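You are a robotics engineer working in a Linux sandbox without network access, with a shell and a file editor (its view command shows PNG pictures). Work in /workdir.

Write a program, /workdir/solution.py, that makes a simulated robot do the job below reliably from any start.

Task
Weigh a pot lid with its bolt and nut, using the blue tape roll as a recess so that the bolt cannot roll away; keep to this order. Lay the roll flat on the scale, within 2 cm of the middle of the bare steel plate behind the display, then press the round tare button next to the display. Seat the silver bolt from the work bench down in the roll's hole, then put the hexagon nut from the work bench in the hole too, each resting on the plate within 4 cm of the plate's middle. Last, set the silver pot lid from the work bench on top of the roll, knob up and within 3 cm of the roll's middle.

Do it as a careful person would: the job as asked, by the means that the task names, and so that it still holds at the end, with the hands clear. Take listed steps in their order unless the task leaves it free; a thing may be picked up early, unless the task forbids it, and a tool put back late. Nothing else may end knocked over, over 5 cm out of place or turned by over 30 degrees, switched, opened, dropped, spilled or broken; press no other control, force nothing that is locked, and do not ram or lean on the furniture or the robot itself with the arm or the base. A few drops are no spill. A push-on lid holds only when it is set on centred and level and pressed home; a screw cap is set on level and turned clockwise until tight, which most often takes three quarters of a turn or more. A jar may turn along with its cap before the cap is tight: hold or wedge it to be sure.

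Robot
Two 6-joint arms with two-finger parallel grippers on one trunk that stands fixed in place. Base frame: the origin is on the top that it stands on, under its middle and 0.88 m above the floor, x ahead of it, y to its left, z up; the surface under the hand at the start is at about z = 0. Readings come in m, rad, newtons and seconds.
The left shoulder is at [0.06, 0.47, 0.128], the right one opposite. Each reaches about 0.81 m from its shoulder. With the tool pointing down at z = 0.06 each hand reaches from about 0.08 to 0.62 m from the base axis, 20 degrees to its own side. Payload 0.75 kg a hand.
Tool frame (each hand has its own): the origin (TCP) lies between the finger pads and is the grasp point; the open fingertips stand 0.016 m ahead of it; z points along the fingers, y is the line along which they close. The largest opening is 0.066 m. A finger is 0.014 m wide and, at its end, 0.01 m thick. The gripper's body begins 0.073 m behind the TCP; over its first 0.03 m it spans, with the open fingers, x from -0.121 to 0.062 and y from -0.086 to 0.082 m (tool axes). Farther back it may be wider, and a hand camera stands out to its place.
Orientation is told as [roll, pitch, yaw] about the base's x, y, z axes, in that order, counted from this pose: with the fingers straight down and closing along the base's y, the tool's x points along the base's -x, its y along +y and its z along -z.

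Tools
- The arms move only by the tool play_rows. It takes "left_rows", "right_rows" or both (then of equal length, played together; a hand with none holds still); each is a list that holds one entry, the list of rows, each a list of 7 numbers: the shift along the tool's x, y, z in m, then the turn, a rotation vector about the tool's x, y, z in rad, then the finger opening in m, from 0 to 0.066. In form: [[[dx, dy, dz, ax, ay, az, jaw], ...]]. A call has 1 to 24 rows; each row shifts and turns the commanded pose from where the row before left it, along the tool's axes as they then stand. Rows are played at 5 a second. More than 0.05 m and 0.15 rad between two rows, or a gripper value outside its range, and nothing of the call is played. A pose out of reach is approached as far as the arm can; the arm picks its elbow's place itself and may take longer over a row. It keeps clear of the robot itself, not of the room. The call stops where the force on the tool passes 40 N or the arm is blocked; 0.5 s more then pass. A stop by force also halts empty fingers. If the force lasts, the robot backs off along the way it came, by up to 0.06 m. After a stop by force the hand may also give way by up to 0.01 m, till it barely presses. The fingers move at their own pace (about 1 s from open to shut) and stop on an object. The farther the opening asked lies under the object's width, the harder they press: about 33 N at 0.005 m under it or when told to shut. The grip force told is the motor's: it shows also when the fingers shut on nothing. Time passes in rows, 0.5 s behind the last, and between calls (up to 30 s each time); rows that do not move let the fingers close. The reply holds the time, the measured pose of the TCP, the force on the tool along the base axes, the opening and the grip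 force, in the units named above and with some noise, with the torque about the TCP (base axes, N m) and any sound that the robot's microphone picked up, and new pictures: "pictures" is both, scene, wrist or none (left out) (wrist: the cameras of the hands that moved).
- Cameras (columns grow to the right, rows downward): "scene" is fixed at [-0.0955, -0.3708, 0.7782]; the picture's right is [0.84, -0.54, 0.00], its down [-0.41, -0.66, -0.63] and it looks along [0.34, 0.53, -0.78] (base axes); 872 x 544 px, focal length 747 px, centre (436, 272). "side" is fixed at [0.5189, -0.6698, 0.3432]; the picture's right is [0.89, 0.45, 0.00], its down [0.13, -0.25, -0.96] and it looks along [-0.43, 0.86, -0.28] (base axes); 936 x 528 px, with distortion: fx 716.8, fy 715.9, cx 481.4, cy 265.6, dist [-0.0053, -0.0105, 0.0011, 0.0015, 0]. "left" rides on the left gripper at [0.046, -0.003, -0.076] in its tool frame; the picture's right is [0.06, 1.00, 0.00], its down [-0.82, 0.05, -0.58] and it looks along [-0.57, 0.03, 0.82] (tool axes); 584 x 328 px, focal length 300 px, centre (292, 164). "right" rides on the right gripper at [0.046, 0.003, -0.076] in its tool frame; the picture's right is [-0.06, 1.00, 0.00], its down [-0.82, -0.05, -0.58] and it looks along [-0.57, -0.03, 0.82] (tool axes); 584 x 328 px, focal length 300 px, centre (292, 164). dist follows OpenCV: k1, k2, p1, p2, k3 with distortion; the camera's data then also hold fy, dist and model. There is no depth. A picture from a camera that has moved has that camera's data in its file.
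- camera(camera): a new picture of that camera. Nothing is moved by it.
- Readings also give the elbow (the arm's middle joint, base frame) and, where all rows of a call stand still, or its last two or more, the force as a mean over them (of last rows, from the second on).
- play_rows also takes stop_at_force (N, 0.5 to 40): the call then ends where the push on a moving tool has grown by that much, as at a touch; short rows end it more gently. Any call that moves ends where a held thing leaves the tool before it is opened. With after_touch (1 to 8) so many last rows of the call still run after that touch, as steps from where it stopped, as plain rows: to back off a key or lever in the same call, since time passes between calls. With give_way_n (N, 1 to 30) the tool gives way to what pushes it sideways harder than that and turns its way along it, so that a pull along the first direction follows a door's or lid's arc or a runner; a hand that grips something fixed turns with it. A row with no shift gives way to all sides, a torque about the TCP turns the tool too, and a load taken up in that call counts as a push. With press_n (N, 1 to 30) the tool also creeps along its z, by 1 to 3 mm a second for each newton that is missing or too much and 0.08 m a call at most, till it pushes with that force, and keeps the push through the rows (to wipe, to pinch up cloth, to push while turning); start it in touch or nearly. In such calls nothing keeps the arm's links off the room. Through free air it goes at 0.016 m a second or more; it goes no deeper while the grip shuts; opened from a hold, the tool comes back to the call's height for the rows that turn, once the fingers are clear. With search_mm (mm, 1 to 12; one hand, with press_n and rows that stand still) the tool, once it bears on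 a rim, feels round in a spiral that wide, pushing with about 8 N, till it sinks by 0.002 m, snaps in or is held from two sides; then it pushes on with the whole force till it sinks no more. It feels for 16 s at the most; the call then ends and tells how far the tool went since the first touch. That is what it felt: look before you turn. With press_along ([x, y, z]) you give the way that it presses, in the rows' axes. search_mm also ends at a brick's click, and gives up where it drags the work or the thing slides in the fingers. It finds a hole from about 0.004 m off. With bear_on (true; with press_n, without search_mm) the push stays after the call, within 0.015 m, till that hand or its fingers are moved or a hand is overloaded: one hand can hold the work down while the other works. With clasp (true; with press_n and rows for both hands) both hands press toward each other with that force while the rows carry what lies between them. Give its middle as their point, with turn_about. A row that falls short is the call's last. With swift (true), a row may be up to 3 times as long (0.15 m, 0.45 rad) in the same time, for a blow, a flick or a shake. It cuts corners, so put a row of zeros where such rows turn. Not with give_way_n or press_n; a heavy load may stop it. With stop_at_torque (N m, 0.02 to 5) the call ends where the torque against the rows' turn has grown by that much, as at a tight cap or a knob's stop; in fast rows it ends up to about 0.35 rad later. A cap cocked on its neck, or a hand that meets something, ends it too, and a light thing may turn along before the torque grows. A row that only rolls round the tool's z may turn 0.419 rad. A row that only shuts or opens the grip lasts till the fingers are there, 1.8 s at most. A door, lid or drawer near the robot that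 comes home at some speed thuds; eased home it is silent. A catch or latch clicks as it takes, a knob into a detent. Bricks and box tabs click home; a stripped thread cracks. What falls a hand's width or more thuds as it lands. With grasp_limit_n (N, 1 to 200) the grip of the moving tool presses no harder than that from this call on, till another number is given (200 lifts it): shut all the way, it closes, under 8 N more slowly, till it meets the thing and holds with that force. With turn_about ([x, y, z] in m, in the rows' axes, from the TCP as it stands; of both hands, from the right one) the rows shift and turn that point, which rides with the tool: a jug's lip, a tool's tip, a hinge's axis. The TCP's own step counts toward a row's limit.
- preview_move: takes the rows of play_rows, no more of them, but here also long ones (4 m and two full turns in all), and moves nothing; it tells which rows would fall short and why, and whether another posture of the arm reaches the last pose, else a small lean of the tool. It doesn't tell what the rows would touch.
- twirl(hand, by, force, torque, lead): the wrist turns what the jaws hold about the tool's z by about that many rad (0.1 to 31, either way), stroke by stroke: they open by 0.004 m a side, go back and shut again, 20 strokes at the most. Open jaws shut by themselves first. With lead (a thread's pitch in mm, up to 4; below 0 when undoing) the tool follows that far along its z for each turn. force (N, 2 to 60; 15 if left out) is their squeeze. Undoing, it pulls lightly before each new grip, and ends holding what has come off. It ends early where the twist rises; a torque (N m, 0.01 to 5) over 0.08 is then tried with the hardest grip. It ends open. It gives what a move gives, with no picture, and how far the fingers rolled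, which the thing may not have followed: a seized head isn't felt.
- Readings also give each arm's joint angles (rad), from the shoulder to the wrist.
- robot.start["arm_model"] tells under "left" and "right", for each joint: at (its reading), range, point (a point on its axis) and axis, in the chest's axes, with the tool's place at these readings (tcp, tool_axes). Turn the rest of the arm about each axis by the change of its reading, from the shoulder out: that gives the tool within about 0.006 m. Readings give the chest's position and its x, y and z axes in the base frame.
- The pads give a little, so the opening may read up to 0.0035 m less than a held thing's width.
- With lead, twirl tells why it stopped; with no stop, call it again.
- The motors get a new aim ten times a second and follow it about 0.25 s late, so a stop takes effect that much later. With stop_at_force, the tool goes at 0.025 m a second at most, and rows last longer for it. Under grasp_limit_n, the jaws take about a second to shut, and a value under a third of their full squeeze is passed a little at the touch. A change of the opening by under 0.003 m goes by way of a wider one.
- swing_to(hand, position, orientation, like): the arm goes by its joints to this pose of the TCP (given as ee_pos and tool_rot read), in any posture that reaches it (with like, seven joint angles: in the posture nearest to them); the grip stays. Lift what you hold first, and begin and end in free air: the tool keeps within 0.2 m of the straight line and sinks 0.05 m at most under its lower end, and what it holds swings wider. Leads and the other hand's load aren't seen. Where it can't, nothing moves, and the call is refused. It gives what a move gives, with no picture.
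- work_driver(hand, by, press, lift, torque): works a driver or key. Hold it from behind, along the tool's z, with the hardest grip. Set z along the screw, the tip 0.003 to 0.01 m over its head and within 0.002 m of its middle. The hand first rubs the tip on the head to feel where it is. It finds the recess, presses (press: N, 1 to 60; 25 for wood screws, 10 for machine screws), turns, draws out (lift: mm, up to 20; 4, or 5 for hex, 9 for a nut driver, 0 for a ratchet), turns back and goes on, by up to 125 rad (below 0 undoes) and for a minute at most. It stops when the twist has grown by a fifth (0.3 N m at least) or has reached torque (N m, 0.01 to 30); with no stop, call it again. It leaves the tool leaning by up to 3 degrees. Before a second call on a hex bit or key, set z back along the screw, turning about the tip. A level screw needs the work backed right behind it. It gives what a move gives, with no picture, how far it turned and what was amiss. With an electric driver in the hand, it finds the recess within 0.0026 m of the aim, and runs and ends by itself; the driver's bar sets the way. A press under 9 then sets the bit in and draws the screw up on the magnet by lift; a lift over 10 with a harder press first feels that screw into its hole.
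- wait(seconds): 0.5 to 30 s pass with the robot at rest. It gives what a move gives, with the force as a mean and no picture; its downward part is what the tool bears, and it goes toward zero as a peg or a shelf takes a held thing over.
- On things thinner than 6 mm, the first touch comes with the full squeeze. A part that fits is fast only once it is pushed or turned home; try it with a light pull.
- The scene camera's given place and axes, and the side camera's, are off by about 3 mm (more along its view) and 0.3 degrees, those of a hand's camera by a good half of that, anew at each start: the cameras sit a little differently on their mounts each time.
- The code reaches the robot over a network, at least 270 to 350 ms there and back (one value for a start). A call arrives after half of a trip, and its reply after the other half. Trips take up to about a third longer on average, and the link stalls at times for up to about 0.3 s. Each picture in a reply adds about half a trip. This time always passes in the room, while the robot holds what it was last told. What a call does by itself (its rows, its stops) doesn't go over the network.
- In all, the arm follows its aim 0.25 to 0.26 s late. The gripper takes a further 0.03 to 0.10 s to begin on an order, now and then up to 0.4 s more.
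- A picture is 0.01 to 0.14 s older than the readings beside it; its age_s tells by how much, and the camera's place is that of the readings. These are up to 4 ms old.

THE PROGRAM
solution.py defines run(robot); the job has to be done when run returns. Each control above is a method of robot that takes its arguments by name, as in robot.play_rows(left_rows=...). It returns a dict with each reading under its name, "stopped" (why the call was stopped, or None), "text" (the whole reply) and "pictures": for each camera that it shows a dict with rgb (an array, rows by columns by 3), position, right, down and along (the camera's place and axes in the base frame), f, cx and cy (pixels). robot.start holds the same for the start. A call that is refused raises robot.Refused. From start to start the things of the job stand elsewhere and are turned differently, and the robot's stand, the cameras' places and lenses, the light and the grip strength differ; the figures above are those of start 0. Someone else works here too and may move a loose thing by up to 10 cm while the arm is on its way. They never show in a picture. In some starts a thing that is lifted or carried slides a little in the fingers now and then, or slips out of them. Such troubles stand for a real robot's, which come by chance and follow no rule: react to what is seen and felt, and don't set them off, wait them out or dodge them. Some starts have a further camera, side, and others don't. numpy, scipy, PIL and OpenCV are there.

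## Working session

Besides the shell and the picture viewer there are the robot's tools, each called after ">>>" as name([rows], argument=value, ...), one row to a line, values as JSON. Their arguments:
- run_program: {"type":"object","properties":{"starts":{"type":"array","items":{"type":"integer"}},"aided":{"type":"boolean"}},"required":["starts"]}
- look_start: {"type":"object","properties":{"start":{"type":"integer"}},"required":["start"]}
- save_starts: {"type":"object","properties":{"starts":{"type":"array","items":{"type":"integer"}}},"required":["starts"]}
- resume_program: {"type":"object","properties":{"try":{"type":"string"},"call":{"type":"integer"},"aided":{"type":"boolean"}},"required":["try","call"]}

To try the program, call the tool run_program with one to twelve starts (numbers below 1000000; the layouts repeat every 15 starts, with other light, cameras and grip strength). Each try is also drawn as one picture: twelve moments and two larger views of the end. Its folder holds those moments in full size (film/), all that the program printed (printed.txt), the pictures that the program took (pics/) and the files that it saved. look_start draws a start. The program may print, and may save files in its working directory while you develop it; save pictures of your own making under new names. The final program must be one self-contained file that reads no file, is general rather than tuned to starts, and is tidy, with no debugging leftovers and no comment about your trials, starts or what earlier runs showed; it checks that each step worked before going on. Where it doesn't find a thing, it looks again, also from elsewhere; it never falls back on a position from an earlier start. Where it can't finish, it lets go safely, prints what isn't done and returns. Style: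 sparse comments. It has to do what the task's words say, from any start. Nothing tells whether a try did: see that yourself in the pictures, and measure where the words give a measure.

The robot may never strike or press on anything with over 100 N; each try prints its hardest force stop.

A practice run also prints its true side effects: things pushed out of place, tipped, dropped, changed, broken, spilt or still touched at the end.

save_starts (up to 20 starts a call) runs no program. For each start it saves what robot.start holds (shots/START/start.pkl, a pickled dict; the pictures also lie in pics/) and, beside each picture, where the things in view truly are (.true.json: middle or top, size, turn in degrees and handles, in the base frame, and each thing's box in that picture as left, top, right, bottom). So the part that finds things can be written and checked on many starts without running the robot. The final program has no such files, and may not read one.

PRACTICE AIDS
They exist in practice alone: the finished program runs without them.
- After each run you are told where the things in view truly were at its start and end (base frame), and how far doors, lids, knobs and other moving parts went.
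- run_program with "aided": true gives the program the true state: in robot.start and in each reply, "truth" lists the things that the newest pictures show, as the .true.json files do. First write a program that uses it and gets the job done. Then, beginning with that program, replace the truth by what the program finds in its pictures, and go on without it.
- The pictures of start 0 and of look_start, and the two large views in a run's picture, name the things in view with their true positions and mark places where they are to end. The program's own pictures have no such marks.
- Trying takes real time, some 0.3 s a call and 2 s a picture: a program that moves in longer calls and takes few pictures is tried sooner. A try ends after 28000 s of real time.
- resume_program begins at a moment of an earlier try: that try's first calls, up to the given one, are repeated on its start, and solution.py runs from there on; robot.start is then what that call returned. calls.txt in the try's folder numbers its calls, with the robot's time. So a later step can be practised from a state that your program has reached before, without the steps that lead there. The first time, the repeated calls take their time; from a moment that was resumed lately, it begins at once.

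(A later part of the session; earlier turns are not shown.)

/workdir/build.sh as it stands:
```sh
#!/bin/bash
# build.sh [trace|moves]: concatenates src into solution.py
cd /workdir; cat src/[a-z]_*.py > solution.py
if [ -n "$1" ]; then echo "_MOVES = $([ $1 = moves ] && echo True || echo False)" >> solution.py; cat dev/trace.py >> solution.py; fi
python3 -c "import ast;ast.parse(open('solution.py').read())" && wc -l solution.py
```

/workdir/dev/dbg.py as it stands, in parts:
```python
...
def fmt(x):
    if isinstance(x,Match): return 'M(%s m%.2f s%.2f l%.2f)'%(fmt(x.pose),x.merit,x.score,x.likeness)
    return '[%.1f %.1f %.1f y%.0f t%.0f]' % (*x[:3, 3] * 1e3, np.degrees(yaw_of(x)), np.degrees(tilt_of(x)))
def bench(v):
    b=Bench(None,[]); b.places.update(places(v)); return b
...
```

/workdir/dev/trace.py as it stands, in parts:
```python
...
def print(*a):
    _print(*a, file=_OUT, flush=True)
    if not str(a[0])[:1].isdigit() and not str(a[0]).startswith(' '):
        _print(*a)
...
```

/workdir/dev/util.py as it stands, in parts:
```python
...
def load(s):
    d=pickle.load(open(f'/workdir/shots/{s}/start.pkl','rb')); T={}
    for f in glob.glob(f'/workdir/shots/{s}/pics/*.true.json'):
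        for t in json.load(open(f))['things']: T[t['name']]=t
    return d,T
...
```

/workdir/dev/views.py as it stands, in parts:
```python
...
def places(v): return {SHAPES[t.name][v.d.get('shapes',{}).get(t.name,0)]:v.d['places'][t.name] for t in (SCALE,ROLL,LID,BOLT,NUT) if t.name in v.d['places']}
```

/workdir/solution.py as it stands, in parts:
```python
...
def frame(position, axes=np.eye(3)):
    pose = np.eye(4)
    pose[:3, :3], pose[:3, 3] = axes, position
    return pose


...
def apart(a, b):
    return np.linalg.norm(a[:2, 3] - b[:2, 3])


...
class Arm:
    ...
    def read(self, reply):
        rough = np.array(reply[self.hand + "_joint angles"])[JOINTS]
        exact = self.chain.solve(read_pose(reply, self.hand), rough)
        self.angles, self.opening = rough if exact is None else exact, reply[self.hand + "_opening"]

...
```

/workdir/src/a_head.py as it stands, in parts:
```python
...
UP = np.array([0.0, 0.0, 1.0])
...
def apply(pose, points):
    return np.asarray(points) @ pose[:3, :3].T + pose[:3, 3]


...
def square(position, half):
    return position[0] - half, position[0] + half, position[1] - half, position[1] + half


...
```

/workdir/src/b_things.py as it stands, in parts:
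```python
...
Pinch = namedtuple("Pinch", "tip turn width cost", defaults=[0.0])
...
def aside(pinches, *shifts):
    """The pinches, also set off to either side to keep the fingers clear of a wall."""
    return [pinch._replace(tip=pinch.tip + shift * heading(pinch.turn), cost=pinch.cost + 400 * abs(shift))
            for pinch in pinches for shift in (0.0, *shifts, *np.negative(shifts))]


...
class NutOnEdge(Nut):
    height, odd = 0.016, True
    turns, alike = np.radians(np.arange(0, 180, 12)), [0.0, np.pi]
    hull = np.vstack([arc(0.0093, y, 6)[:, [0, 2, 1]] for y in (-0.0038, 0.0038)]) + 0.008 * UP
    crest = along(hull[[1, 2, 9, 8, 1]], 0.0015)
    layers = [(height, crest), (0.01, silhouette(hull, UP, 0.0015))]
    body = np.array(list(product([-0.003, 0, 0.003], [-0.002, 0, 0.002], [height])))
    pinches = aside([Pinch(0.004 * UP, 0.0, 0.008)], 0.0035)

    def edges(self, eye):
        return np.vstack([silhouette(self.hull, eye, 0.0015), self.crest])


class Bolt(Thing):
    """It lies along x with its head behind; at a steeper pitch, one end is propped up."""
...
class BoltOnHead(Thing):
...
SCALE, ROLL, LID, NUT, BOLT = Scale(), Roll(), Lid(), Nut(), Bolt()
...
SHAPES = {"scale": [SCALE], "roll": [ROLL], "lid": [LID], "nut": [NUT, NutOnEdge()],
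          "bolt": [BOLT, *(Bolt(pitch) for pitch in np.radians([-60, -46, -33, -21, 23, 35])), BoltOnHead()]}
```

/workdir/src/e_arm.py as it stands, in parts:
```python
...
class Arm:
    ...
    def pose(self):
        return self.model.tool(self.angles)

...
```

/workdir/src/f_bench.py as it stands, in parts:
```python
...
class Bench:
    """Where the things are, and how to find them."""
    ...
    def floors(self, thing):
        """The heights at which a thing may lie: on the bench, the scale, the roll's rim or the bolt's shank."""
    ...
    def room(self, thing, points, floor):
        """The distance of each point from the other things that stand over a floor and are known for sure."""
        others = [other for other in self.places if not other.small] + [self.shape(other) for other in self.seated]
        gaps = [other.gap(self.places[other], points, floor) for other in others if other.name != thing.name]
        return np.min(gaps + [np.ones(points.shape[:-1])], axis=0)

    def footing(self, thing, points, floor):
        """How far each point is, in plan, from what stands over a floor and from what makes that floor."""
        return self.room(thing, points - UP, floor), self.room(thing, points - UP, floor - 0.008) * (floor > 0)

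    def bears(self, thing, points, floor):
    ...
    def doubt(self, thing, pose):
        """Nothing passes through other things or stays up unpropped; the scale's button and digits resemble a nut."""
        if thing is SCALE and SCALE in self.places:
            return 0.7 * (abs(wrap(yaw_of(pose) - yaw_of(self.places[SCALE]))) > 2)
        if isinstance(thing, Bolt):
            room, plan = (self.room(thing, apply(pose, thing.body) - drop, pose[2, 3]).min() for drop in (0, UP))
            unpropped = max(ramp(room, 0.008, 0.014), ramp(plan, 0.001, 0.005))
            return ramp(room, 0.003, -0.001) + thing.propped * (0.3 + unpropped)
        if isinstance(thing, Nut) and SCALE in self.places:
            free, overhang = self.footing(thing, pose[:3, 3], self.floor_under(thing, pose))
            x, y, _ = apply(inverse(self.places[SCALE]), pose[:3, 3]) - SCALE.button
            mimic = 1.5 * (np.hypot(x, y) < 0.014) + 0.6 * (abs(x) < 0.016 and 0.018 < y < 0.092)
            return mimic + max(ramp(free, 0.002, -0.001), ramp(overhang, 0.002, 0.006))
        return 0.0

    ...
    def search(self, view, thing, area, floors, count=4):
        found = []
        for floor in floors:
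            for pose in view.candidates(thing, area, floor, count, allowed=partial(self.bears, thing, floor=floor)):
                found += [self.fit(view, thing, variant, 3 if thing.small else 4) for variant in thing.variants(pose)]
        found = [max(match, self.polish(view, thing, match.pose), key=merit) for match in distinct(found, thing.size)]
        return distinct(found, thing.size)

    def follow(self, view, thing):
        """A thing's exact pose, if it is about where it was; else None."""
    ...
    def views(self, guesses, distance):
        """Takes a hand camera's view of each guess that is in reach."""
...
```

```bash
cd /workdir/dev; for i in $(seq 56); do pgrep -f t34.py >/dev/null || break; sleep 10; done; wc -l /tmp/t34.err; sed -E 's/np.float(64|32)\(([^)]*)\)/\2/g; s/[(),'"'"']//g' /tmp/t34.out
```

```text
300 /tmp/t34.err
old flat {ok: 1 wrongkind: 3 none: 2}
old odd {wrongkind: 260 ok: 23 none: 11}
new flat {ok: 1 wrongkind: 3 none: 2}
new odd {wrongkind: 260 ok: 23 none: 10 far: 1}
mid flat {ok: 1 wrongkind: 3 none: 2}
mid odd {wrongkind: 260 ok: 23 none: 11}
013_20 17 0 True wrongkind 0 0.8 1.6 wrongkind 0 0.8 1.6 wrongkind 0 0.8 1.6
013_21 17 0 True wrongkind 0 0.78 2.6 wrongkind 0 0.78 2.6 wrongkind 0 0.78 2.6
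013_21 19 94 False wrongkind 7 0.5 1.8 wrongkind 8 0.5 1.8 wrongkind 7 0.5 1.8
013_22 17 0 True wrongkind 0 0.79 2.6 wrongkind 0 0.79 2.6 wrongkind 0 0.79 2.6
013_22 21 119 True wrongkind 0 0.86 0.6 wrongkind 0 0.86 0.6 wrongkind 0 0.86 0.6
013_22 23 0 True wrongkind 0 0.81 1.0 wrongkind 0 0.81 1.0 wrongkind 0 0.81 1.0
013_23 15 0 True wrongkind 0 0.76 2.2 wrongkind 0 0.76 2.2 wrongkind 0 0.76 2.2
013_23 17 120 True wrongkind 0 0.54 2.5 wrongkind 0 0.54 2.5 wrongkind 0 0.54 2.5
013_23 19 60 True wrongkind 0 0.67 1.5 wrongkind 0 0.67 1.5 wrongkind 0 0.67 1.5
013_24 15 0 True wrongkind 0 0.73 2.4 wrongkind 0 0.73 2.4 wrongkind 0 0.73 2.4
013_24 17 120 True wrongkind 0 0.76 1.4 wrongkind 0 0.76 1.4 wrongkind 0 0.76 1.4
013_24 19 120 True wrongkind 0 0.84 1.3 wrongkind 0 0.84 1.3 wrongkind 0 0.84 1.3
013_25 17 0 True wrongkind 0 0.64 1.2 wrongkind 0 0.64 1.2 wrongkind 0 0.64 1.2
013_25 19 0 True wrongkind 0 0.77 0.8 wrongkind 0 0.77 0.8 wrongkind 0 0.77 0.8
013_25 22 69 True wrongkind 0 0.6 2.3 wrongkind 0 0.6 2.3 wrongkind 0 0.6 2.3
013_25 26 0 True wrongkind 0 0.77 2.8 wrongkind 0 0.77 2.8 wrongkind 0 0.77 2.8
013_25 28 60 True wrongkind 0 0.68 1.0 wrongkind 0 0.68 1.0 wrongkind 0 0.68 1.0
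013_26 19 0 True wrongkind 0 0.7 5.3 wrongkind 0 0.7 5.3 wrongkind 0 0.7 5.3
013_26 23 0 True wrongkind 0 0.76 3.2 wrongkind 0 0.76 3.2 wrongkind 0 0.76 3.2
013_26 26 60 True wrongkind 0 0.74 1.5 wrongkind 0 0.74 1.5 wrongkind 0 0.74 1.5
013_27 17 0 True wrongkind 0 0.81 2.3 wrongkind 0 0.81 2.3 wrongkind 0 0.81 2.3
013_27 19 0 True wrongkind 0 0.52 1.4 wrongkind 0 0.52 1.4 wrongkind 0 0.52 1.4
013_27 21 0 True wrongkind 0 0.49 0.8 wrongkind 0 0.49 0.8 wrongkind 0 0.49 0.8
014_28 17 0 True wrongkind 0 0.65 5.7 wrongkind 0 0.65 5.7 wrongkind 0 0.65 5.7
014_28 20 0 True wrongkind 0 0.62 1.4 wrongkind 0 0.62 1.4 wrongkind 0 0.62 1.4
014_29 19 0 True wrongkind 0 0.63 5.7 wrongkind 0 0.63 5.7 wrongkind 0 0.63 5.7
014_29 22 0 True wrongkind 0 0.64 1.4 wrongkind 0 0.64 1.4 wrongkind 0 0.64 1.4
014_30 17 0 True wrongkind 0 0.57 3.5 wrongkind 0 0.57 3.5 wrongkind 0 0.57 3.5
014_30 20 0 True wrongkind 0 0.6 0.4 wrongkind 0 0.6 0.4 wrongkind 0 0.6 0.4
014_31 17 0 True wrongkind 0 0.77 0.1 wrongkind 0 0.77 0.1 wrongkind 0 0.77 0.1
014_31 20 0 True wrongkind 0 0.66 1.1 wrongkind 0 0.66 1.1 wrongkind 0 0.66 1.1
014_32 17 0 True wrongkind 0 0.77 1.2 wrongkind 0 0.77 1.2 wrongkind 0 0.77 1.2
014_32 20 0 True wrongkind 0 0.62 1.1 wrongkind 0 0.62 1.1 wrongkind 0 0.62 1.1
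014_33 17 0 True wrongkind 0 0.79 1.8 wrongkind 0 0.79 1.8 wrongkind 0 0.79 1.8
014_33 20 0 True wrongkind 0 0.59 0.5 wrongkind 0 0.59 0.5 wrongkind 0 0.59 0.5
014_34 17 0 True wrongkind 0 0.77 1.7 wrongkind 0 0.77 1.7 wrongkind 0 0.77 1.7
014_34 19 60 True wrongkind 0 0.76 1.4 wrongkind 0 0.76 1.4 wrongkind 0 0.76 1.4
014_34 23 60 True wrongkind 0 0.65 3.5 wrongkind 0 0.65 3.5 wrongkind 0 0.65 3.5
014_35 17 0 True wrongkind 0 0.78 0.4 wrongkind 0 0.78 0.4 wrongkind 0 0.78 0.4
014_35 20 0 True wrongkind 0 0.57 1.0 wrongkind 0 0.57 1.0 wrongkind 0 0.57 1.0
015_36 15 0 True wrongkind 0 0.78 2.7 wrongkind 0 0.78 2.7 wrongkind 0 0.78 2.7
015_36 17 119 True wrongkind 0 0.61 1.1 wrongkind 0 0.61 1.1 wrongkind 0 0.61 1.1
015_36 19 119 True wrongkind 0 0.71 2.0 wrongkind 0 0.71 2.0 wrongkind 0 0.71 2.0
015_36 21 97 False wrongkind 3 0.59 2.7 wrongkind 3 0.58 2.8 wrongkind 3 0.6 2.8
015_36 23 60 True wrongkind 0 0.86 1.2 wrongkind 0 0.86 1.2 wrongkind 0 0.86 1.2
015_36 31 120 True wrongkind 0 0.73 2.7 wrongkind 0 0.73 2.7 wrongkind 0 0.73 2.7
015_36 35 120 True wrongkind 0 0.59 1.5 wrongkind 0 0.59 1.5 wrongkind 0 0.59 1.5
015_37 15 0 True wrongkind 0 0.8 1.4 wrongkind 0 0.8 1.4 wrongkind 0 0.8 1.4
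015_37 17 92 False wrongkind 6 0.56 2.6 wrongkind 7 0.56 2.6 wrongkind 6 0.56 2.6
015_37 19 119 True wrongkind 0 0.82 1.0 wrongkind 0 0.82 1.0 wrongkind 0 0.82 1.0
015_37 23 120 True wrongkind 0 0.87 2.6 wrongkind 0 0.87 2.6 wrongkind 0 0.87 2.6
015_37 25 119 True none 0 0.47 9.3 ok 4 0.55 1.3 ok 4 0.56 1.1
015_37 27 120 True wrongkind 0 0.76 2.1 wrongkind 0 0.76 2.1 wrongkind 0 0.76 2.1
015_37 30 120 True wrongkind 0 0.61 1.5 wrongkind 0 0.61 1.5 wrongkind 0 0.61 1.5
015_38 15 0 True wrongkind 0 0.78 2.2 wrongkind 0 0.78 2.2 wrongkind 0 0.78 2.2
015_38 17 60 True wrongkind 0 0.5 1.5 wrongkind 0 0.5 1.5 wrongkind 0 0.5 1.5
015_38 19 120 True wrongkind 0 0.79 1.1 wrongkind 0 0.79 1.1 wrongkind 0 0.79 1.1
015_39 17 0 True wrongkind 0 0.75 1.5 wrongkind 0 0.75 1.5 wrongkind 0 0.75 1.5
015_39 20 0 True wrongkind 0 0.81 0.9 wrongkind 0 0.81 0.9 wrongkind 0 0.81 0.9
015_39 22 0 True wrongkind 0 0.78 0.2 wrongkind 0 0.78 0.2 wrongkind 0 0.78 0.2
015_39 27 0 True wrongkind 0 0.69 1.8 wrongkind 0 0.69 1.8 wrongkind 0 0.69 1.8
015_40 17 0 True wrongkind 0 0.77 1.8 wrongkind 0 0.77 1.8 wrongkind 0 0.77 1.8
015_40 19 118 True none 3 0.47 2.0 ok 3 0.48 2.9 ok 3 0.48 2.4
015_40 22 120 True wrongkind 0 0.87 2.8 wrongkind 0 0.87 2.8 wrongkind 0 0.87 2.8
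015_40 25 64 True wrongkind 0 0.63 2.8 wrongkind 0 0.63 2.8 wrongkind 0 0.63 2.8
015_41 17 0 True wrongkind 0 0.74 1.9 wrongkind 0 0.74 1.9 wrongkind 0 0.74 1.9
015_41 19 120 True wrongkind 0 0.7 1.3 wrongkind 0 0.7 1.3 wrongkind 0 0.7 1.3
015_41 22 64 True wrongkind 0 0.72 4.4 wrongkind 0 0.72 4.4 wrongkind 0 0.72 4.4
015_42 19 0 True wrongkind 0 0.83 3.4 wrongkind 0 0.83 3.4 wrongkind 0 0.83 3.4
015_42 21 60 True wrongkind 0 0.55 2.8 wrongkind 0 0.55 2.8 wrongkind 0 0.55 2.8
015_42 23 60 True wrongkind 0 0.67 4.5 wrongkind 0 0.67 4.5 wrongkind 0 0.67 4.5
015_42 30 60 True wrongkind 0 0.79 4.3 wrongkind 0 0.79 4.3 wrongkind 0 0.79 4.3
015_42 32 60 True wrongkind 0 0.54 2.8 wrongkind 0 0.54 2.8 wrongkind 0 0.54 2.8
015_42 35 60 True wrongkind 0 0.9 1.4 wrongkind 0 0.9 1.4 wrongkind 0 0.9 1.4
015_43 17 0 True wrongkind 0 0.58 4.3 wrongkind 0 0.58 4.3 wrongkind 0 0.58 4.3
015_43 20 60 True wrongkind 0 0.84 1.6 wrongkind 0 0.84 1.6 wrongkind 0 0.84 1.6
015_43 22 60 True wrongkind 0 0.75 3.3 wrongkind 0 0.75 3.3 wrongkind 0 0.75 3.3
015_43 24 60 True wrongkind 0 0.56 5.7 wrongkind 0 0.56 5.7 wrongkind 0 0.56 5.7
015_43 27 172 True wrongkind 0 0.76 2.6 wrongkind 0 0.76 2.6 wrongkind 0 0.76 2.6
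017_44 26 0 True wrongkind 0 0.71 1.6 wrongkind 0 0.71 1.6 wrongkind 0 0.71 1.6
017_44 29 0 True wrongkind 0 0.64 2.4 wrongkind 0 0.64 2.4 wrongkind 0 0.64 2.4
017_45 23 0 True wrongkind 0 0.64 1.4 wrongkind 0 0.64 1.4 wrongkind 0 0.64 1.4
017_45 26 0 True wrongkind 0 0.61 0.3 wrongkind 0 0.61 0.3 wrongkind 0 0.61 0.3
017_46 20 0 True wrongkind 0 0.8 0.4 wrongkind 0 0.8 0.4 wrongkind 0 0.8 0.4
017_46 23 0 True wrongkind 0 0.6 2.2 wrongkind 0 0.6 2.2 wrongkind 0 0.6 2.2
017_47 20 0 True wrongkind 0 0.73 2.0 wrongkind 0 0.73 2.0 wrongkind 0 0.73 2.0
017_47 23 0 True wrongkind 0 0.59 0.3 wrongkind 0 0.59 0.3 wrongkind 0 0.59 0.3
017_48 22 0 True wrongkind 0 0.75 2.5 wrongkind 0 0.75 2.5 wrongkind 0 0.75 2.5
017_48 25 0 True wrongkind 0 0.63 2.1 wrongkind 0 0.63 2.1 wrongkind 0 0.63 2.1
017_49 22 0 True wrongkind 0 0.77 2.3 wrongkind 0 0.77 2.3 wrongkind 0 0.77 2.3
017_49 25 0 True wrongkind 0 0.65 1.1 wrongkind 0 0.65 1.1 wrongkind 0 0.65 1.1
017_50 23 0 True wrongkind 0 0.79 0.9 wrongkind 0 0.79 0.9 wrongkind 0 0.79 0.9
017_50 26 0 True wrongkind 0 0.58 1.6 wrongkind 0 0.58 1.6 wrongkind 0 0.58 1.6
017_51 24 0 True wrongkind 0 0.79 4.5 wrongkind 0 0.79 4.5 wrongkind 0 0.79 4.5
017_51 27 0 True wrongkind 0 0.65 1.4 wrongkind 0 0.65 1.4 wrongkind 0 0.65 1.4
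018_52 16 0 True wrongkind 0 0.78 0.9 wrongkind 0 0.78 0.9 wrongkind 0 0.78 0.9
018_52 19 119 True wrongkind 0 0.81 1.6 wrongkind 0 0.81 1.6 wrongkind 0 0.81 1.6
018_52 21 60 True wrongkind 0 0.74 2.9 wrongkind 0 0.74 2.9 wrongkind 0 0.74 2.9
018_52 23 60 True wrongkind 0 0.65 2.4 wrongkind 0 0.65 2.4 wrongkind 0 0.65 2.4
018_52 25 60 True wrongkind 0 0.79 2.4 wrongkind 0 0.79 2.4 wrongkind 0 0.79 2.4
018_53 17 0 True wrongkind 0 0.81 1.8 wrongkind 0 0.81 1.8 wrongkind 0 0.81 1.8
018_53 27 60 True wrongkind 0 0.84 1.4 wrongkind 0 0.84 1.4 wrongkind 0 0.84 1.4
018_53 29 120 True wrongkind 0 0.64 2.4 wrongkind 0 0.64 2.4 wrongkind 0 0.64 2.4
018_54 15 0 True wrongkind 0 0.73 1.6 wrongkind 0 0.73 1.6 wrongkind 0 0.73 1.6
018_54 17 119 True ok 4 0.51 0.6 none 5 0.48 0.4 none 4 0.46 0.7
018_54 19 119 True wrongkind 0 0.7 0.9 wrongkind 0 0.7 0.9 wrongkind 0 0.7 0.9
018_54 24 119 True wrongkind 0 0.72 1.3 wrongkind 0 0.72 1.3 wrongkind 0 0.72 1.3
018_54 32 119 True wrongkind 0 0.77 0.7 wrongkind 0 0.77 0.7 wrongkind 0 0.77 0.7
018_54 35 119 True wrongkind 0 0.61 1.7 wrongkind 0 0.61 1.7 wrongkind 0 0.61 1.7
018_55 14 0 True wrongkind 0 0.74 0.8 wrongkind 0 0.74 0.8 wrongkind 0 0.74 0.8
018_55 18 60 True wrongkind 0 0.75 2.2 wrongkind 0 0.75 2.2 wrongkind 0 0.75 2.2
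018_55 21 0 True wrongkind 0 0.79 0.9 wrongkind 0 0.79 0.9 wrongkind 0 0.79 0.9
018_56 14 0 True wrongkind 0 0.8 1.4 wrongkind 0 0.8 1.4 wrongkind 0 0.8 1.4
018_56 17 60 True wrongkind 0 0.82 1.6 wrongkind 0 0.82 1.6 wrongkind 0 0.82 1.6
018_56 19 0 True wrongkind 0 0.79 1.9 wrongkind 0 0.79 1.9 wrongkind 0 0.79 1.9
018_56 21 0 True wrongkind 0 0.73 0.8 wrongkind 0 0.73 0.8 wrongkind 0 0.73 0.8
018_56 26 0 True wrongkind 0 0.78 0.2 wrongkind 0 0.78 0.2 wrongkind 0 0.78 0.2
018_56 32 0 True wrongkind 0 0.77 2.4 wrongkind 0 0.77 2.4 wrongkind 0 0.77 2.4
018_56 35 0 True wrongkind 0 0.61 1.4 wrongkind 0 0.61 1.4 wrongkind 0 0.61 1.4
018_57 19 0 True wrongkind 0 0.8 1.9 wrongkind 0 0.8 1.9 wrongkind 0 0.8 1.9
018_57 21 60 True wrongkind 0 0.51 6.1 wrongkind 0 0.51 6.1 wrongkind 0 0.51 6.1
018_57 25 172 True wrongkind 0 0.88 0.5 wrongkind 0 0.88 0.5 wrongkind 0 0.88 0.5
018_57 29 0 True wrongkind 0 0.7 0.8 wrongkind 0 0.7 0.8 wrongkind 0 0.7 0.8
018_57 32 0 True wrongkind 0 0.55 1.1 wrongkind 0 0.55 1.1 wrongkind 0 0.55 1.1
018_58 14 0 True wrongkind 0 0.65 4.2 wrongkind 0 0.65 4.2 wrongkind 0 0.65 4.2
018_58 18 0 True wrongkind 0 0.53 4.8 wrongkind 0 0.53 4.8 wrongkind 0 0.53 4.8
018_58 22 174 True wrongkind 0 0.53 1.9 wrongkind 0 0.53 1.9 wrongkind 0 0.53 1.9
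018_58 24 172 True wrongkind 0 0.78 2.1 wrongkind 0 0.78 2.1 wrongkind 0 0.78 2.1
018_58 26 153 True ok 3 0.55 1.8 none 3 0.45 3.5 none 3 0.45 3.3
018_58 28 172 True wrongkind 0 0.75 2.4 wrongkind 0 0.75 2.4 wrongkind 0 0.75 2.4
018_58 31 172 True wrongkind 0 0.59 1.6 wrongkind 0 0.59 1.6 wrongkind 0 0.59 1.6
018_59 16 0 True wrongkind 0 0.68 5.2 wrongkind 0 0.68 5.2 wrongkind 0 0.68 5.2
018_59 20 0 True wrongkind 0 0.84 1.8 wrongkind 0 0.84 1.8 wrongkind 0 0.84 1.8
018_59 23 119 True wrongkind 0 0.62 3.2 wrongkind 0 0.62 3.2 wrongkind 0 0.62 3.2
018_59 25 119 True wrongkind 0 0.79 0.8 wrongkind 0 0.79 0.8 wrongkind 0 0.79 0.8
018_59 36 0 True wrongkind 0 0.76 1.5 wrongkind 0 0.76 1.5 wrongkind 0 0.76 1.5
018_59 43 0 True wrongkind 0 0.59 2.4 wrongkind 0 0.59 2.4 wrongkind 0 0.59 2.4
020_70 14 0 True wrongkind 0 0.75 2.0 wrongkind 0 0.75 2.0 wrongkind 0 0.75 2.0
020_70 16 0 True wrongkind 0 0.8 0.6 wrongkind 0 0.8 0.6 wrongkind 0 0.8 0.6
020_70 21 60 True wrongkind 0 0.78 1.6 wrongkind 0 0.78 1.6 wrongkind 0 0.78 1.6
020_70 25 120 True wrongkind 0 0.83 1.7 wrongkind 0 0.83 1.7 wrongkind 0 0.83 1.7
020_70 27 120 True wrongkind 0 0.62 6.7 wrongkind 0 0.62 6.7 wrongkind 0 0.62 6.7
020_70 29 60 True wrongkind 0 0.76 0.6 wrongkind 0 0.76 0.6 wrongkind 0 0.76 0.6
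020_70 31 60 True wrongkind 0 0.85 0.7 wrongkind 0 0.85 0.7 wrongkind 0 0.85 0.7
020_70 33 172 True wrongkind 0 0.73 1.2 wrongkind 0 0.73 1.2 wrongkind 0 0.73 1.2
020_70 35 60 True wrongkind 0 0.77 3.1 wrongkind 0 0.77 3.1 wrongkind 0 0.77 3.1
020_70 43 60 True wrongkind 0 0.73 1.2 wrongkind 0 0.73 1.2 wrongkind 0 0.73 1.2
020_71 14 0 True wrongkind 0 0.8 2.2 wrongkind 0 0.8 2.2 wrongkind 0 0.8 2.2
020_71 16 60 True wrongkind 0 0.76 2.7 wrongkind 0 0.76 2.7 wrongkind 0 0.76 2.7
020_71 18 60 True wrongkind 0 0.68 1.5 wrongkind 0 0.68 1.5 wrongkind 0 0.68 1.5
020_71 21 119 True wrongkind 0 0.83 3.2 wrongkind 0 0.83 3.2 wrongkind 0 0.83 3.2
020_71 23 119 True wrongkind 0 0.79 3.1 wrongkind 0 0.79 3.1 wrongkind 0 0.79 3.1
020_71 27 119 True wrongkind 0 0.65 3.5 wrongkind 0 0.65 3.5 wrongkind 0 0.65 3.5
020_71 29 119 True wrongkind 0 0.83 2.0 wrongkind 0 0.83 2.0 wrongkind 0 0.83 2.0
020_71 32 119 True wrongkind 0 0.67 2.7 wrongkind 0 0.67 2.7 wrongkind 0 0.67 2.7
020_72 14 0 True wrongkind 0 0.82 2.2 wrongkind 0 0.82 2.2 wrongkind 0 0.82 2.2
020_72 18 172 True wrongkind 0 0.64 1.7 wrongkind 0 0.64 1.7 wrongkind 0 0.64 1.7
020_72 20 60 True wrongkind 0 0.78 1.3 wrongkind 0 0.78 1.3 wrongkind 0 0.78 1.3
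020_72 22 60 True wrongkind 0 0.85 2.5 wrongkind 0 0.85 2.5 wrongkind 0 0.85 2.5
020_72 26 120 True wrongkind 0 0.82 0.5 wrongkind 0 0.82 0.5 wrongkind 0 0.82 0.5
020_72 28 120 True wrongkind 0 0.71 1.6 wrongkind 0 0.71 1.6 wrongkind 0 0.71 1.6
020_72 31 120 True wrongkind 0 0.63 2.4 wrongkind 0 0.63 2.4 wrongkind 0 0.63 2.4
020_73 16 0 True wrongkind 0 0.66 4.8 wrongkind 0 0.66 4.8 wrongkind 0 0.66 4.8
020_73 19 60 True wrongkind 0 0.82 1.8 wrongkind 0 0.82 1.8 wrongkind 0 0.82 1.8
020_73 21 60 True wrongkind 0 0.66 5.4 wrongkind 0 0.66 5.4 wrongkind 0 0.66 5.4
020_73 24 60 True wrongkind 0 0.72 2.5 wrongkind 0 0.72 2.5 wrongkind 0 0.72 2.5
020_73 26 60 True wrongkind 0 0.88 1.8 wrongkind 0 0.88 1.8 wrongkind 0 0.88 1.8
020_73 30 60 True wrongkind 0 0.78 2.6 wrongkind 0 0.78 2.6 wrongkind 0 0.78 2.6
020_73 32 60 True wrongkind 0 0.78 1.7 wrongkind 0 0.78 1.7 wrongkind 0 0.78 1.7
020_73 35 60 True wrongkind 0 0.59 9.1 wrongkind 0 0.59 9.1 wrongkind 0 0.59 9.1
020_74 16 0 True wrongkind 0 0.72 0.6 wrongkind 0 0.72 0.6 wrongkind 0 0.72 0.6
020_74 18 119 True wrongkind 0 0.73 0.6 wrongkind 0 0.73 0.6 wrongkind 0 0.73 0.6
020_74 20 119 True wrongkind 0 0.84 3.6 wrongkind 0 0.84 3.6 wrongkind 0 0.84 3.6
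020_74 23 0 True wrongkind 0 0.79 1.9 wrongkind 0 0.79 1.9 wrongkind 0 0.79 1.9
020_74 25 0 True wrongkind 0 0.7 4.5 wrongkind 0 0.7 4.5 wrongkind 0 0.7 4.5
020_74 29 119 True wrongkind 0 0.64 3.0 wrongkind 0 0.64 3.0 wrongkind 0 0.64 3.0
020_74 31 119 True wrongkind 0 0.72 2.8 wrongkind 0 0.72 2.8 wrongkind 0 0.72 2.8
020_74 34 119 True wrongkind 0 0.64 1.9 wrongkind 0 0.64 1.9 wrongkind 0 0.64 1.9
020_75 14 0 True wrongkind 0 0.58 2.9 wrongkind 0 0.58 2.9 wrongkind 0 0.58 2.9
020_75 16 120 True wrongkind 0 0.88 2.7 wrongkind 0 0.88 2.7 wrongkind 0 0.88 2.7
020_75 18 120 True wrongkind 0 0.84 4.0 wrongkind 0 0.84 4.0 wrongkind 0 0.84 4.0
020_75 22 119 True wrongkind 0 0.81 4.1 wrongkind 0 0.81 4.1 wrongkind 0 0.81 4.1
020_75 24 119 True wrongkind 0 0.77 2.7 wrongkind 0 0.77 2.7 wrongkind 0 0.77 2.7
020_75 27 60 True wrongkind 0 0.8 3.4 wrongkind 0 0.8 3.4 wrongkind 0 0.8 3.4
020_75 32 60 True wrongkind 0 0.59 2.3 wrongkind 0 0.59 2.3 wrongkind 0 0.59 2.3
020_76 17 0 True wrongkind 0 0.82 0.9 wrongkind 0 0.82 0.9 wrongkind 0 0.82 0.9
020_76 20 0 True wrongkind 0 0.78 1.7 wrongkind 0 0.78 1.7 wrongkind 0 0.78 1.7
020_76 24 172 True wrongkind 0 0.82 1.9 wrongkind 0 0.82 1.9 wrongkind 0 0.82 1.9
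020_76 26 172 True wrongkind 0 0.7 2.2 wrongkind 0 0.7 2.2 wrongkind 0 0.7 2.2
020_76 30 60 True wrongkind 0 0.75 0.9 wrongkind 0 0.75 0.9 wrongkind 0 0.75 0.9
020_76 32 119 True wrongkind 0 0.82 3.4 wrongkind 0 0.82 3.4 wrongkind 0 0.82 3.4
020_76 34 119 True wrongkind 0 0.78 4.5 wrongkind 0 0.78 4.5 wrongkind 0 0.78 4.5
020_76 37 119 True wrongkind 0 0.62 2.1 wrongkind 0 0.62 2.1 wrongkind 0 0.62 2.1
020_77 16 0 True wrongkind 0 0.79 1.1 wrongkind 0 0.79 1.1 wrongkind 0 0.79 1.1
020_77 19 119 True wrongkind 0 0.76 2.1 wrongkind 0 0.76 2.1 wrongkind 0 0.76 2.1
020_77 21 172 True wrongkind 0 0.83 0.7 wrongkind 0 0.83 0.7 wrongkind 0 0.83 0.7
020_77 23 172 True wrongkind 0 0.77 1.3 wrongkind 0 0.77 1.3 wrongkind 0 0.77 1.3
020_77 25 60 True wrongkind 0 0.5 2.1 wrongkind 0 0.5 2.1 wrongkind 0 0.5 2.1
020_77 26 60 True wrongkind 0 0.59 2.2 wrongkind 0 0.59 2.2 wrongkind 0 0.59 2.2
020_77 28 60 True wrongkind 0 0.86 2.1 wrongkind 0 0.86 2.1 wrongkind 0 0.86 2.1
020_77 31 60 True wrongkind 0 0.71 2.6 wrongkind 0 0.71 2.6 wrongkind 0 0.71 2.6
021_78 16 0 True wrongkind 0 0.76 2.3 wrongkind 0 0.76 2.3 wrongkind 0 0.76 2.3
021_78 19 0 True wrongkind 0 0.61 1.6 wrongkind 0 0.61 1.6 wrongkind 0 0.61 1.6
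021_79 16 0 True wrongkind 0 0.76 2.9 wrongkind 0 0.76 2.9 wrongkind 0 0.76 2.9
021_79 19 0 True wrongkind 0 0.65 0.9 wrongkind 0 0.65 0.9 wrongkind 0 0.65 0.9
021_80 14 0 True wrongkind 0 0.8 1.3 wrongkind 0 0.8 1.3 wrongkind 0 0.8 1.3
021_80 17 0 True wrongkind 0 0.6 1.2 wrongkind 0 0.6 1.2 wrongkind 0 0.6 1.2
021_81 14 0 True wrongkind 0 0.77 2.5 wrongkind 0 0.77 2.5 wrongkind 0 0.77 2.5
021_81 17 0 True wrongkind 0 0.64 0.7 wrongkind 0 0.64 0.7 wrongkind 0 0.64 0.7
021_82 16 0 True wrongkind 0 0.73 2.1 wrongkind 0 0.73 2.1 wrongkind 0 0.73 2.1
021_82 19 0 True wrongkind 0 0.6 2.6 wrongkind 0 0.6 2.6 wrongkind 0 0.6 2.6
021_83 14 0 True wrongkind 0 0.79 1.5 wrongkind 0 0.79 1.5 wrongkind 0 0.79 1.5
021_83 17 0 True wrongkind 0 0.64 1.1 wrongkind 0 0.64 1.1 wrongkind 0 0.64 1.1
021_83 24 0 True wrongkind 0 0.68 1.8 wrongkind 0 0.68 1.8 wrongkind 0 0.68 1.8
022_74 16 119 True wrongkind 0 0.7 3.6 wrongkind 0 0.7 3.6 wrongkind 0 0.7 3.6
022_74 18 119 True wrongkind 0 0.84 3.2 wrongkind 0 0.84 3.2 wrongkind 0 0.84 3.2
022_74 21 119 True wrongkind 0 0.64 2.2 wrongkind 0 0.64 2.2 wrongkind 0 0.64 2.2
023_71 20 60 True wrongkind 0 0.8 0.5 wrongkind 0 0.8 0.5 wrongkind 0 0.8 0.5
023_71 23 60 True wrongkind 0 0.64 1.9 wrongkind 0 0.64 1.9 wrongkind 0 0.64 1.9
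024_84 16 0 True wrongkind 0 0.73 1.0 wrongkind 0 0.73 1.0 wrongkind 0 0.73 1.0
024_84 19 0 True wrongkind 0 0.58 1.8 wrongkind 0 0.58 1.8 wrongkind 0 0.58 1.8
024_85 14 0 True wrongkind 0 0.78 1.2 wrongkind 0 0.78 1.2 wrongkind 0 0.78 1.2
024_85 17 0 True wrongkind 0 0.6 0.8 wrongkind 0 0.6 0.8 wrongkind 0 0.6 0.8
024_86 14 0 True wrongkind 0 0.78 2.2 wrongkind 0 0.78 2.2 wrongkind 0 0.78 2.2
024_86 17 0 True wrongkind 0 0.61 2.0 wrongkind 0 0.61 2.0 wrongkind 0 0.61 2.0
024_87 16 0 True wrongkind 0 0.79 3.6 wrongkind 0 0.79 3.6 wrongkind 0 0.79 3.6
024_87 19 0 True wrongkind 0 0.64 1.8 wrongkind 0 0.64 1.8 wrongkind 0 0.64 1.8
024_88 16 0 True wrongkind 0 0.63 4.7 wrongkind 0 0.63 4.7 wrongkind 0 0.63 4.7
024_88 19 0 True wrongkind 0 0.7 1.4 wrongkind 0 0.7 1.4 wrongkind 0 0.7 1.4
024_89 16 0 True wrongkind 0 0.71 1.2 wrongkind 0 0.71 1.2 wrongkind 0 0.71 1.2
024_89 18 120 True wrongkind 0 0.76 2.0 wrongkind 0 0.76 2.0 wrongkind 0 0.76 2.0
024_89 22 120 True wrongkind 0 0.6 2.1 wrongkind 0 0.6 2.1 wrongkind 0 0.6 2.1
027_120 16 0 True wrongkind 0 0.56 5.4 wrongkind 0 0.56 5.4 wrongkind 0 0.56 5.4
027_120 18 0 True wrongkind 0 0.55 1.2 wrongkind 0 0.55 1.2 wrongkind 0 0.55 1.2
027_120 20 0 True wrongkind 0 0.57 1.5 wrongkind 0 0.57 1.5 wrongkind 0 0.57 1.5
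027_120 23 0 True wrongkind 0 0.68 0.3 wrongkind 0 0.68 0.3 wrongkind 0 0.68 0.3
027_121 21 0 True wrongkind 0 0.8 1.0 wrongkind 0 0.8 1.0 wrongkind 0 0.8 1.0
027_121 23 60 True wrongkind 0 0.49 2.8 wrongkind 0 0.49 2.8 wrongkind 0 0.49 2.8
027_121 26 60 True ok 3 0.53 6.5 far 4 0.51 7.5 ok 3 0.52 6.1
027_121 29 60 True wrongkind 0 0.53 1.9 wrongkind 0 0.53 1.9 wrongkind 0 0.53 1.9
027_122 16 0 True wrongkind 0 0.74 2.1 wrongkind 0 0.74 2.1 wrongkind 0 0.74 2.1
027_122 18 120 True wrongkind 0 0.53 1.6 wrongkind 0 0.53 1.6 wrongkind 0 0.53 1.6
027_122 20 2 True wrongkind 0 0.6 10.6 wrongkind 0 0.6 10.6 wrongkind 0 0.6 10.6
027_122 22 3 True wrongkind 0 0.64 2.3 wrongkind 0 0.64 2.3 wrongkind 0 0.64 2.3
027_122 24 119 True wrongkind 0 0.65 2.3 wrongkind 0 0.65 2.3 wrongkind 0 0.65 2.3
027_122 26 119 True wrongkind 0 0.77 2.4 wrongkind 0 0.77 2.4 wrongkind 0 0.77 2.4
027_122 30 119 True wrongkind 0 0.6 4.0 wrongkind 0 0.6 4.0 wrongkind 0 0.6 4.0
027_123 18 0 True wrongkind 0 0.77 1.5 wrongkind 0 0.77 1.5 wrongkind 0 0.77 1.5
027_123 20 43 True none 2 0.46 2.3 ok 3 0.48 1.7 none 3 0.46 1.9
027_123 22 0 True wrongkind 0 0.75 1.0 wrongkind 0 0.75 1.0 wrongkind 0 0.75 1.0
027_123 26 0 True wrongkind 0 0.68 1.5 wrongkind 0 0.68 1.5 wrongkind 0 0.68 1.5
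027_123 39 0 True wrongkind 0 0.61 1.7 wrongkind 0 0.61 1.7 wrongkind 0 0.61 1.7
027_123 47 0 True wrongkind 0 0.56 0.1 wrongkind 0 0.56 0.1 wrongkind 0 0.56 0.1
027_123 58 0 True wrongkind 0 0.59 0.1 wrongkind 0 0.59 0.1 wrongkind 0 0.59 0.1
027_123 65 0 True wrongkind 0 0.58 0.4 wrongkind 0 0.58 0.4 wrongkind 0 0.58 0.4
027_124 18 0 True wrongkind 0 0.76 3.3 wrongkind 0 0.76 3.3 wrongkind 0 0.76 3.3
027_124 21 120 True wrongkind 0 0.52 2.2 wrongkind 0 0.52 2.2 wrongkind 0 0.52 2.2
027_124 23 120 True wrongkind 0 0.74 2.5 wrongkind 0 0.74 2.5 wrongkind 0 0.74 2.5
027_125 16 0 True wrongkind 0 0.8 0.9 wrongkind 0 0.8 0.9 wrongkind 0 0.8 0.9
027_125 18 119 True wrongkind 0 0.77 2.7 wrongkind 0 0.77 2.7 wrongkind 0 0.77 2.7
027_125 20 120 True wrongkind 0 0.71 5.4 wrongkind 0 0.71 5.4 wrongkind 0 0.71 5.4
027_125 22 120 True wrongkind 0 0.89 1.5 wrongkind 0 0.89 1.5 wrongkind 0 0.89 1.5
027_125 26 120 True wrongkind 0 0.66 3.6 wrongkind 0 0.66 3.6 wrongkind 0 0.66 3.6
027_126 18 0 True wrongkind 0 0.75 2.7 wrongkind 0 0.75 2.7 wrongkind 0 0.75 2.7
027_126 20 60 True wrongkind 0 0.49 0.8 wrongkind 0 0.49 0.8 wrongkind 0 0.49 0.8
027_126 22 60 True wrongkind 0 0.73 2.6 wrongkind 0 0.73 2.6 wrongkind 0 0.73 2.6
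027_126 26 60 True wrongkind 0 0.59 1.6 wrongkind 0 0.59 1.6 wrongkind 0 0.59 1.6
027_127 18 0 True wrongkind 0 0.76 2.0 wrongkind 0 0.76 2.0 wrongkind 0 0.76 2.0
027_127 21 65 True wrongkind 0 0.66 5.1 wrongkind 0 0.66 5.1 wrongkind 0 0.66 5.1
```

```bash
cd /workdir/dev; cat > t35.py <<'E'
from dbg import *
import collections
R=pickle.load(open('/tmp/t34.pkl','rb')); cache={}; C=collections.defaultdict(collections.Counter); L=[]
n={'old':6,'new':7,'mid':6}
for r in R:
    a,b=r[0].split('_'); run=f'{a}_start{b}'
    if run not in cache: cache={run:pickle.load(open(f'/workdir/runs/{run}/views.pkl','rb'))}
    z=cache[run][r[1]]['truth']['bolt']['centre'][2]
    odd=not any(f+.004<z<f+.0102 for f in (0,.018,.043))
    ks=[]
    for name,x in zip(n,r[4:]):
        k='none' if x[0]=='none' else 'ok' if (x[1]>0)==odd else 'wrong'; C[name,odd][k]+=1; ks.append('%s:%d:%.2f'%(k,x[1],x[2]))
    if odd or any(not k.startswith('ok') for k in ks): L.append((r[0],r[1],round(z*1e3),*ks))
for k in C: print(k,dict(C[k]))
for l in L:
    if any(not k.startswith('ok') for k in l[3:]): print(*l)
V=views('027_start127'); v=V[21]; b=bench(v); b.places.pop(BOLT,None); b.places.pop(NUT,None)
s=SHAPES['bolt'][4]; tr=v.d['truth']['bolt']; c=tr['centre']+v.d['off']
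m=b.search(v,s,square(c,.03),[.018])[0]
print(fmt(m),[b.room(s,apply(m.pose,s.body)-d,m.pose[2,3]).min() for d in (0,UP)],fmt(b.places[ROLL]),apply(m.pose,s.body)[[0,-1]])
E
python3 t35.py
```

```text
('old', False) {'ok': 256, 'none': 4, 'wrong': 1}
('new', False) {'ok': 256, 'none': 4, 'wrong': 1}
('mid', False) {'ok': 256, 'none': 4, 'wrong': 1}
('old', True) {'wrong': 5, 'ok': 25, 'none': 9}
('new', True) {'wrong': 5, 'ok': 26, 'none': 8}
('mid', True) {'wrong': 5, 'ok': 25, 'none': 9}
013_20 19 47 wrong:0:0.62 wrong:0:0.62 wrong:0:0.62
013_25 22 39 wrong:0:0.60 wrong:0:0.60 wrong:0:0.60
015_37 25 37 none:0:0.47 ok:4:0.55 ok:4:0.56
015_39 19 9 none:0:0.44 none:0:0.44 none:0:0.44
015_39 31 46 none:7:0.39 none:8:0.39 none:7:0.39
015_40 19 39 none:3:0.47 ok:3:0.48 ok:3:0.48
015_40 25 38 wrong:0:0.63 wrong:0:0.63 wrong:0:0.63
015_41 22 38 wrong:0:0.72 wrong:0:0.72 wrong:0:0.72
018_53 23 15 none:6:0.39 none:7:0.39 none:6:0.39
018_54 17 36 ok:4:0.51 none:5:0.48 none:4:0.46
018_54 28 38 none:6:0.42 none:7:0.42 none:6:0.42
018_54 29 38 none:0:0.33 none:0:0.33 none:0:0.33
018_58 26 38 ok:3:0.55 none:3:0.45 none:3:0.45
018_59 29 46 none:0:0.38 none:0:0.38 none:0:0.38
020_76 19 9 none:0:0.36 none:0:0.36 none:0:0.36
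027_121 26 26 wrong:3:0.53 wrong:4:0.51 wrong:3:0.52
027_123 20 44 none:2:0.46 ok:3:0.48 none:3:0.46
027_124 20 24 none:0:0.46 none:0:0.46 none:0:0.46
027_124 27 24 none:4:0.38 none:0:0.37 none:0:0.37
027_127 20 37 none:0:0.37 none:0:0.37 none:0:0.37
027_127 21 37 wrong:0:0.66 wrong:0:0.66 wrong:0:0.66
M([304.3 -28.7 18.3 y-117 t0] m0.42 s0.88 l0.88) [np.float64(0.0027036336946724693), np.float64(0.008275701740908456)] [323.4 -30.3 17.5 y0 t1] [[ 0.31531397 -0.00703519  0.02694537]
 [ 0.29337017 -0.05032073  0.04562241]]
```

```bash
cd /workdir; python3 - <<'E'
p='src/f_bench.py'
s=open(p).read()
s=s.replace('''        return self.room(thing, points - UP, floor), self.room(thing, points - UP, floor - 0.008) * (floor > 0)
''','''        sunk = points - 0.06 * UP
        return self.room(thing, sunk, floor), self.room(thing, sunk, floor - 0.008) * (floor > 0)
''')
s=s.replace('''            room, plan = (self.room(thing, apply(pose, thing.body) - drop, pose[2, 3]).min() for drop in (0, UP))
''','''            body, floor = apply(pose, thing.body), pose[2, 3]
            room, plan = self.room(thing, body, floor).min(), self.footing(thing, body, floor)[0].min()
''')
open(p,'w').write(s)
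p='src/b_things.py'
s=open(p).read()
s=s.replace('''    pinches = aside([Pinch(0.004 * UP, 0.0, 0.008)], 0.0035)
''','''    pinches = aside([Pinch(0.004 * UP, 0.0, 0.008), Pinch(0.002 * UP, np.pi / 2, 0.018, 1.5)], 0.0035)
''')
open(p,'w').write(s)
E
cd dev; cat > t36.py <<'E'
from dbg import *
import sys, collections
from multiprocessing import Pool
cv2.setNumThreads(1)
# propped-bolt views (label by centre height) + flat ones in the hole; caches all matches for quick re-ranking
PS=[-60,-46,-35,-33,-26,-21,-18,23,35]
ALL={0:BOLT,90:BoltOnHead(),**{p:Bolt(np.radians(p)) for p in PS}}
SETS={'old':[-60,-46,-33,-21,23,35],'new':[-60,-46,-35,-26,-18,23,35]}
def items():
    R=pickle.load(open('/tmp/t34.pkl','rb')); by=collections.defaultdict(list)
    for r in R: a,b=r[0].split('_'); by[f'{a}_start{b}'].append(r[1])
    return list(by.items())
def work(it):
    run,ks=it; V=views(run); out=[]; flats=0
    for k in ks:
        v=V[k]; c=v.d['truth']['bolt']['centre']+v.d['off']; z=c[2]
        odd=not any(f+.004<z<f+.0102 for f in (0,.018,.043))
        if not odd:
            if z<.015 or flats>=2: continue
            flats+=1
        b=Bench(None,[]); b.places.update({t:v.d['places'][t.name] for t in (SCALE,ROLL,LID) if t.name in v.d['places']})
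        if apart(b.places[ROLL],frame(c))<.12: b.follow(v,ROLL)
        res={key:max(b.search(v,s,square(c,.02),b.floors(s)),key=merit,default=None) for key,s in ALL.items()}
        out.append((run[:3]+'_'+run.split('start')[1],k,round(z*1e3),odd,{key:(float(m.merit),float(m.score),float(b.doubt(m.thing,m.pose))) for key,m in res.items() if m}))
    return out
if __name__=='__main__':
    with Pool(2) as p: R=sum(p.map(work,items(),1),[])
    pickle.dump(R,open('/tmp/t36.pkl','wb'))
    C=collections.defaultdict(collections.Counter)
    for run,k,z,odd,res in R:
        ks=[]
        for name,ps in SETS.items():
            best=max([p for p in [0,90,*ps] if p in res],key=lambda p:res[p][0])
            kind='none' if res[best][0]<.48 else 'ok' if (best!=0)==odd else 'wrong'; C[name,odd][kind]+=1; ks.append('%s:%d:%.2f'%(kind,best,res[best][0]))
        if any(x.startswith('wrong') for x in ks): print(run,k,z,*ks,{p:np.round(r,2).tolist() for p,r in res.items() if r[1]>.68})
    for k in C: print(k,dict(C[k]))
E
OMP_NUM_THREADS=1 OPENBLAS_NUM_THREADS=1 nohup python3 t36.py > /tmp/t36.out 2>&1 &
for i in $(seq 57); do sleep 10; pgrep -f t36.py >/dev/null || break; done; head -c 3000 /tmp/t36.out
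```

```text
(no output)
```

```bash
for i in $(seq 57); do pgrep -f t36.py >/dev/null || break; sleep 10; done; head -c 3000 /tmp/t36.out
```

```text
013_20 19 47 wrong:0:0.62 wrong:0:0.62 {0: [0.62, 0.79, 0.0]}
013_25 22 39 wrong:0:0.61 wrong:0:0.61 {23: [0.41, 0.71, 1.17]}
015_40 25 38 wrong:0:0.63 wrong:0:0.63 {0: [0.63, 0.74, 0.42], -60: [0.35, 0.69, 1.3], -46: [0.37, 0.74, 1.3], -35: [0.43, 0.86, 1.3], -33: [0.44, 0.87, 1.3], -26: [0.42, 0.87, 1.3], -21: [0.54, 0.89, 0.96], -18: [0.55, 0.86, 0.86], 23: [0.41, 0.75, 1.3]}
015_41 22 38 wrong:0:0.72 wrong:0:0.72 {0: [0.72, 0.77, 0.0], -21: [0.46, 0.72, 0.84], -18: [0.47, 0.72, 0.86], 23: [0.37, 0.71, 1.3]}
027_121 26 26 wrong:-33:0.53 wrong:-26:0.51 {-46: [0.35, 0.76, 1.3], -21: [0.52, 0.7, 0.3], -18: [0.44, 0.7, 0.6]}
027_127 21 37 wrong:0:0.66 ok:-26:0.69 {0: [0.66, 0.74, 0.0], -46: [0.42, 0.78, 1.3], -35: [0.52, 0.82, 1.05], -33: [0.57, 0.83, 0.91], -26: [0.69, 0.88, 0.45], -21: [0.65, 0.88, 0.55], -18: [0.53, 0.85, 0.9], 23: [0.42, 0.69, 0.9], 35: [0.4, 0.7, 1.03]}
('old', True) {'wrong': 5, 'ok': 25, 'none': 9}
('new', True) {'wrong': 4, 'ok': 28, 'none': 7}
('old', False) {'ok': 77, 'wrong': 1, 'none': 1}
('new', False) {'ok': 77, 'wrong': 1, 'none': 1}
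```

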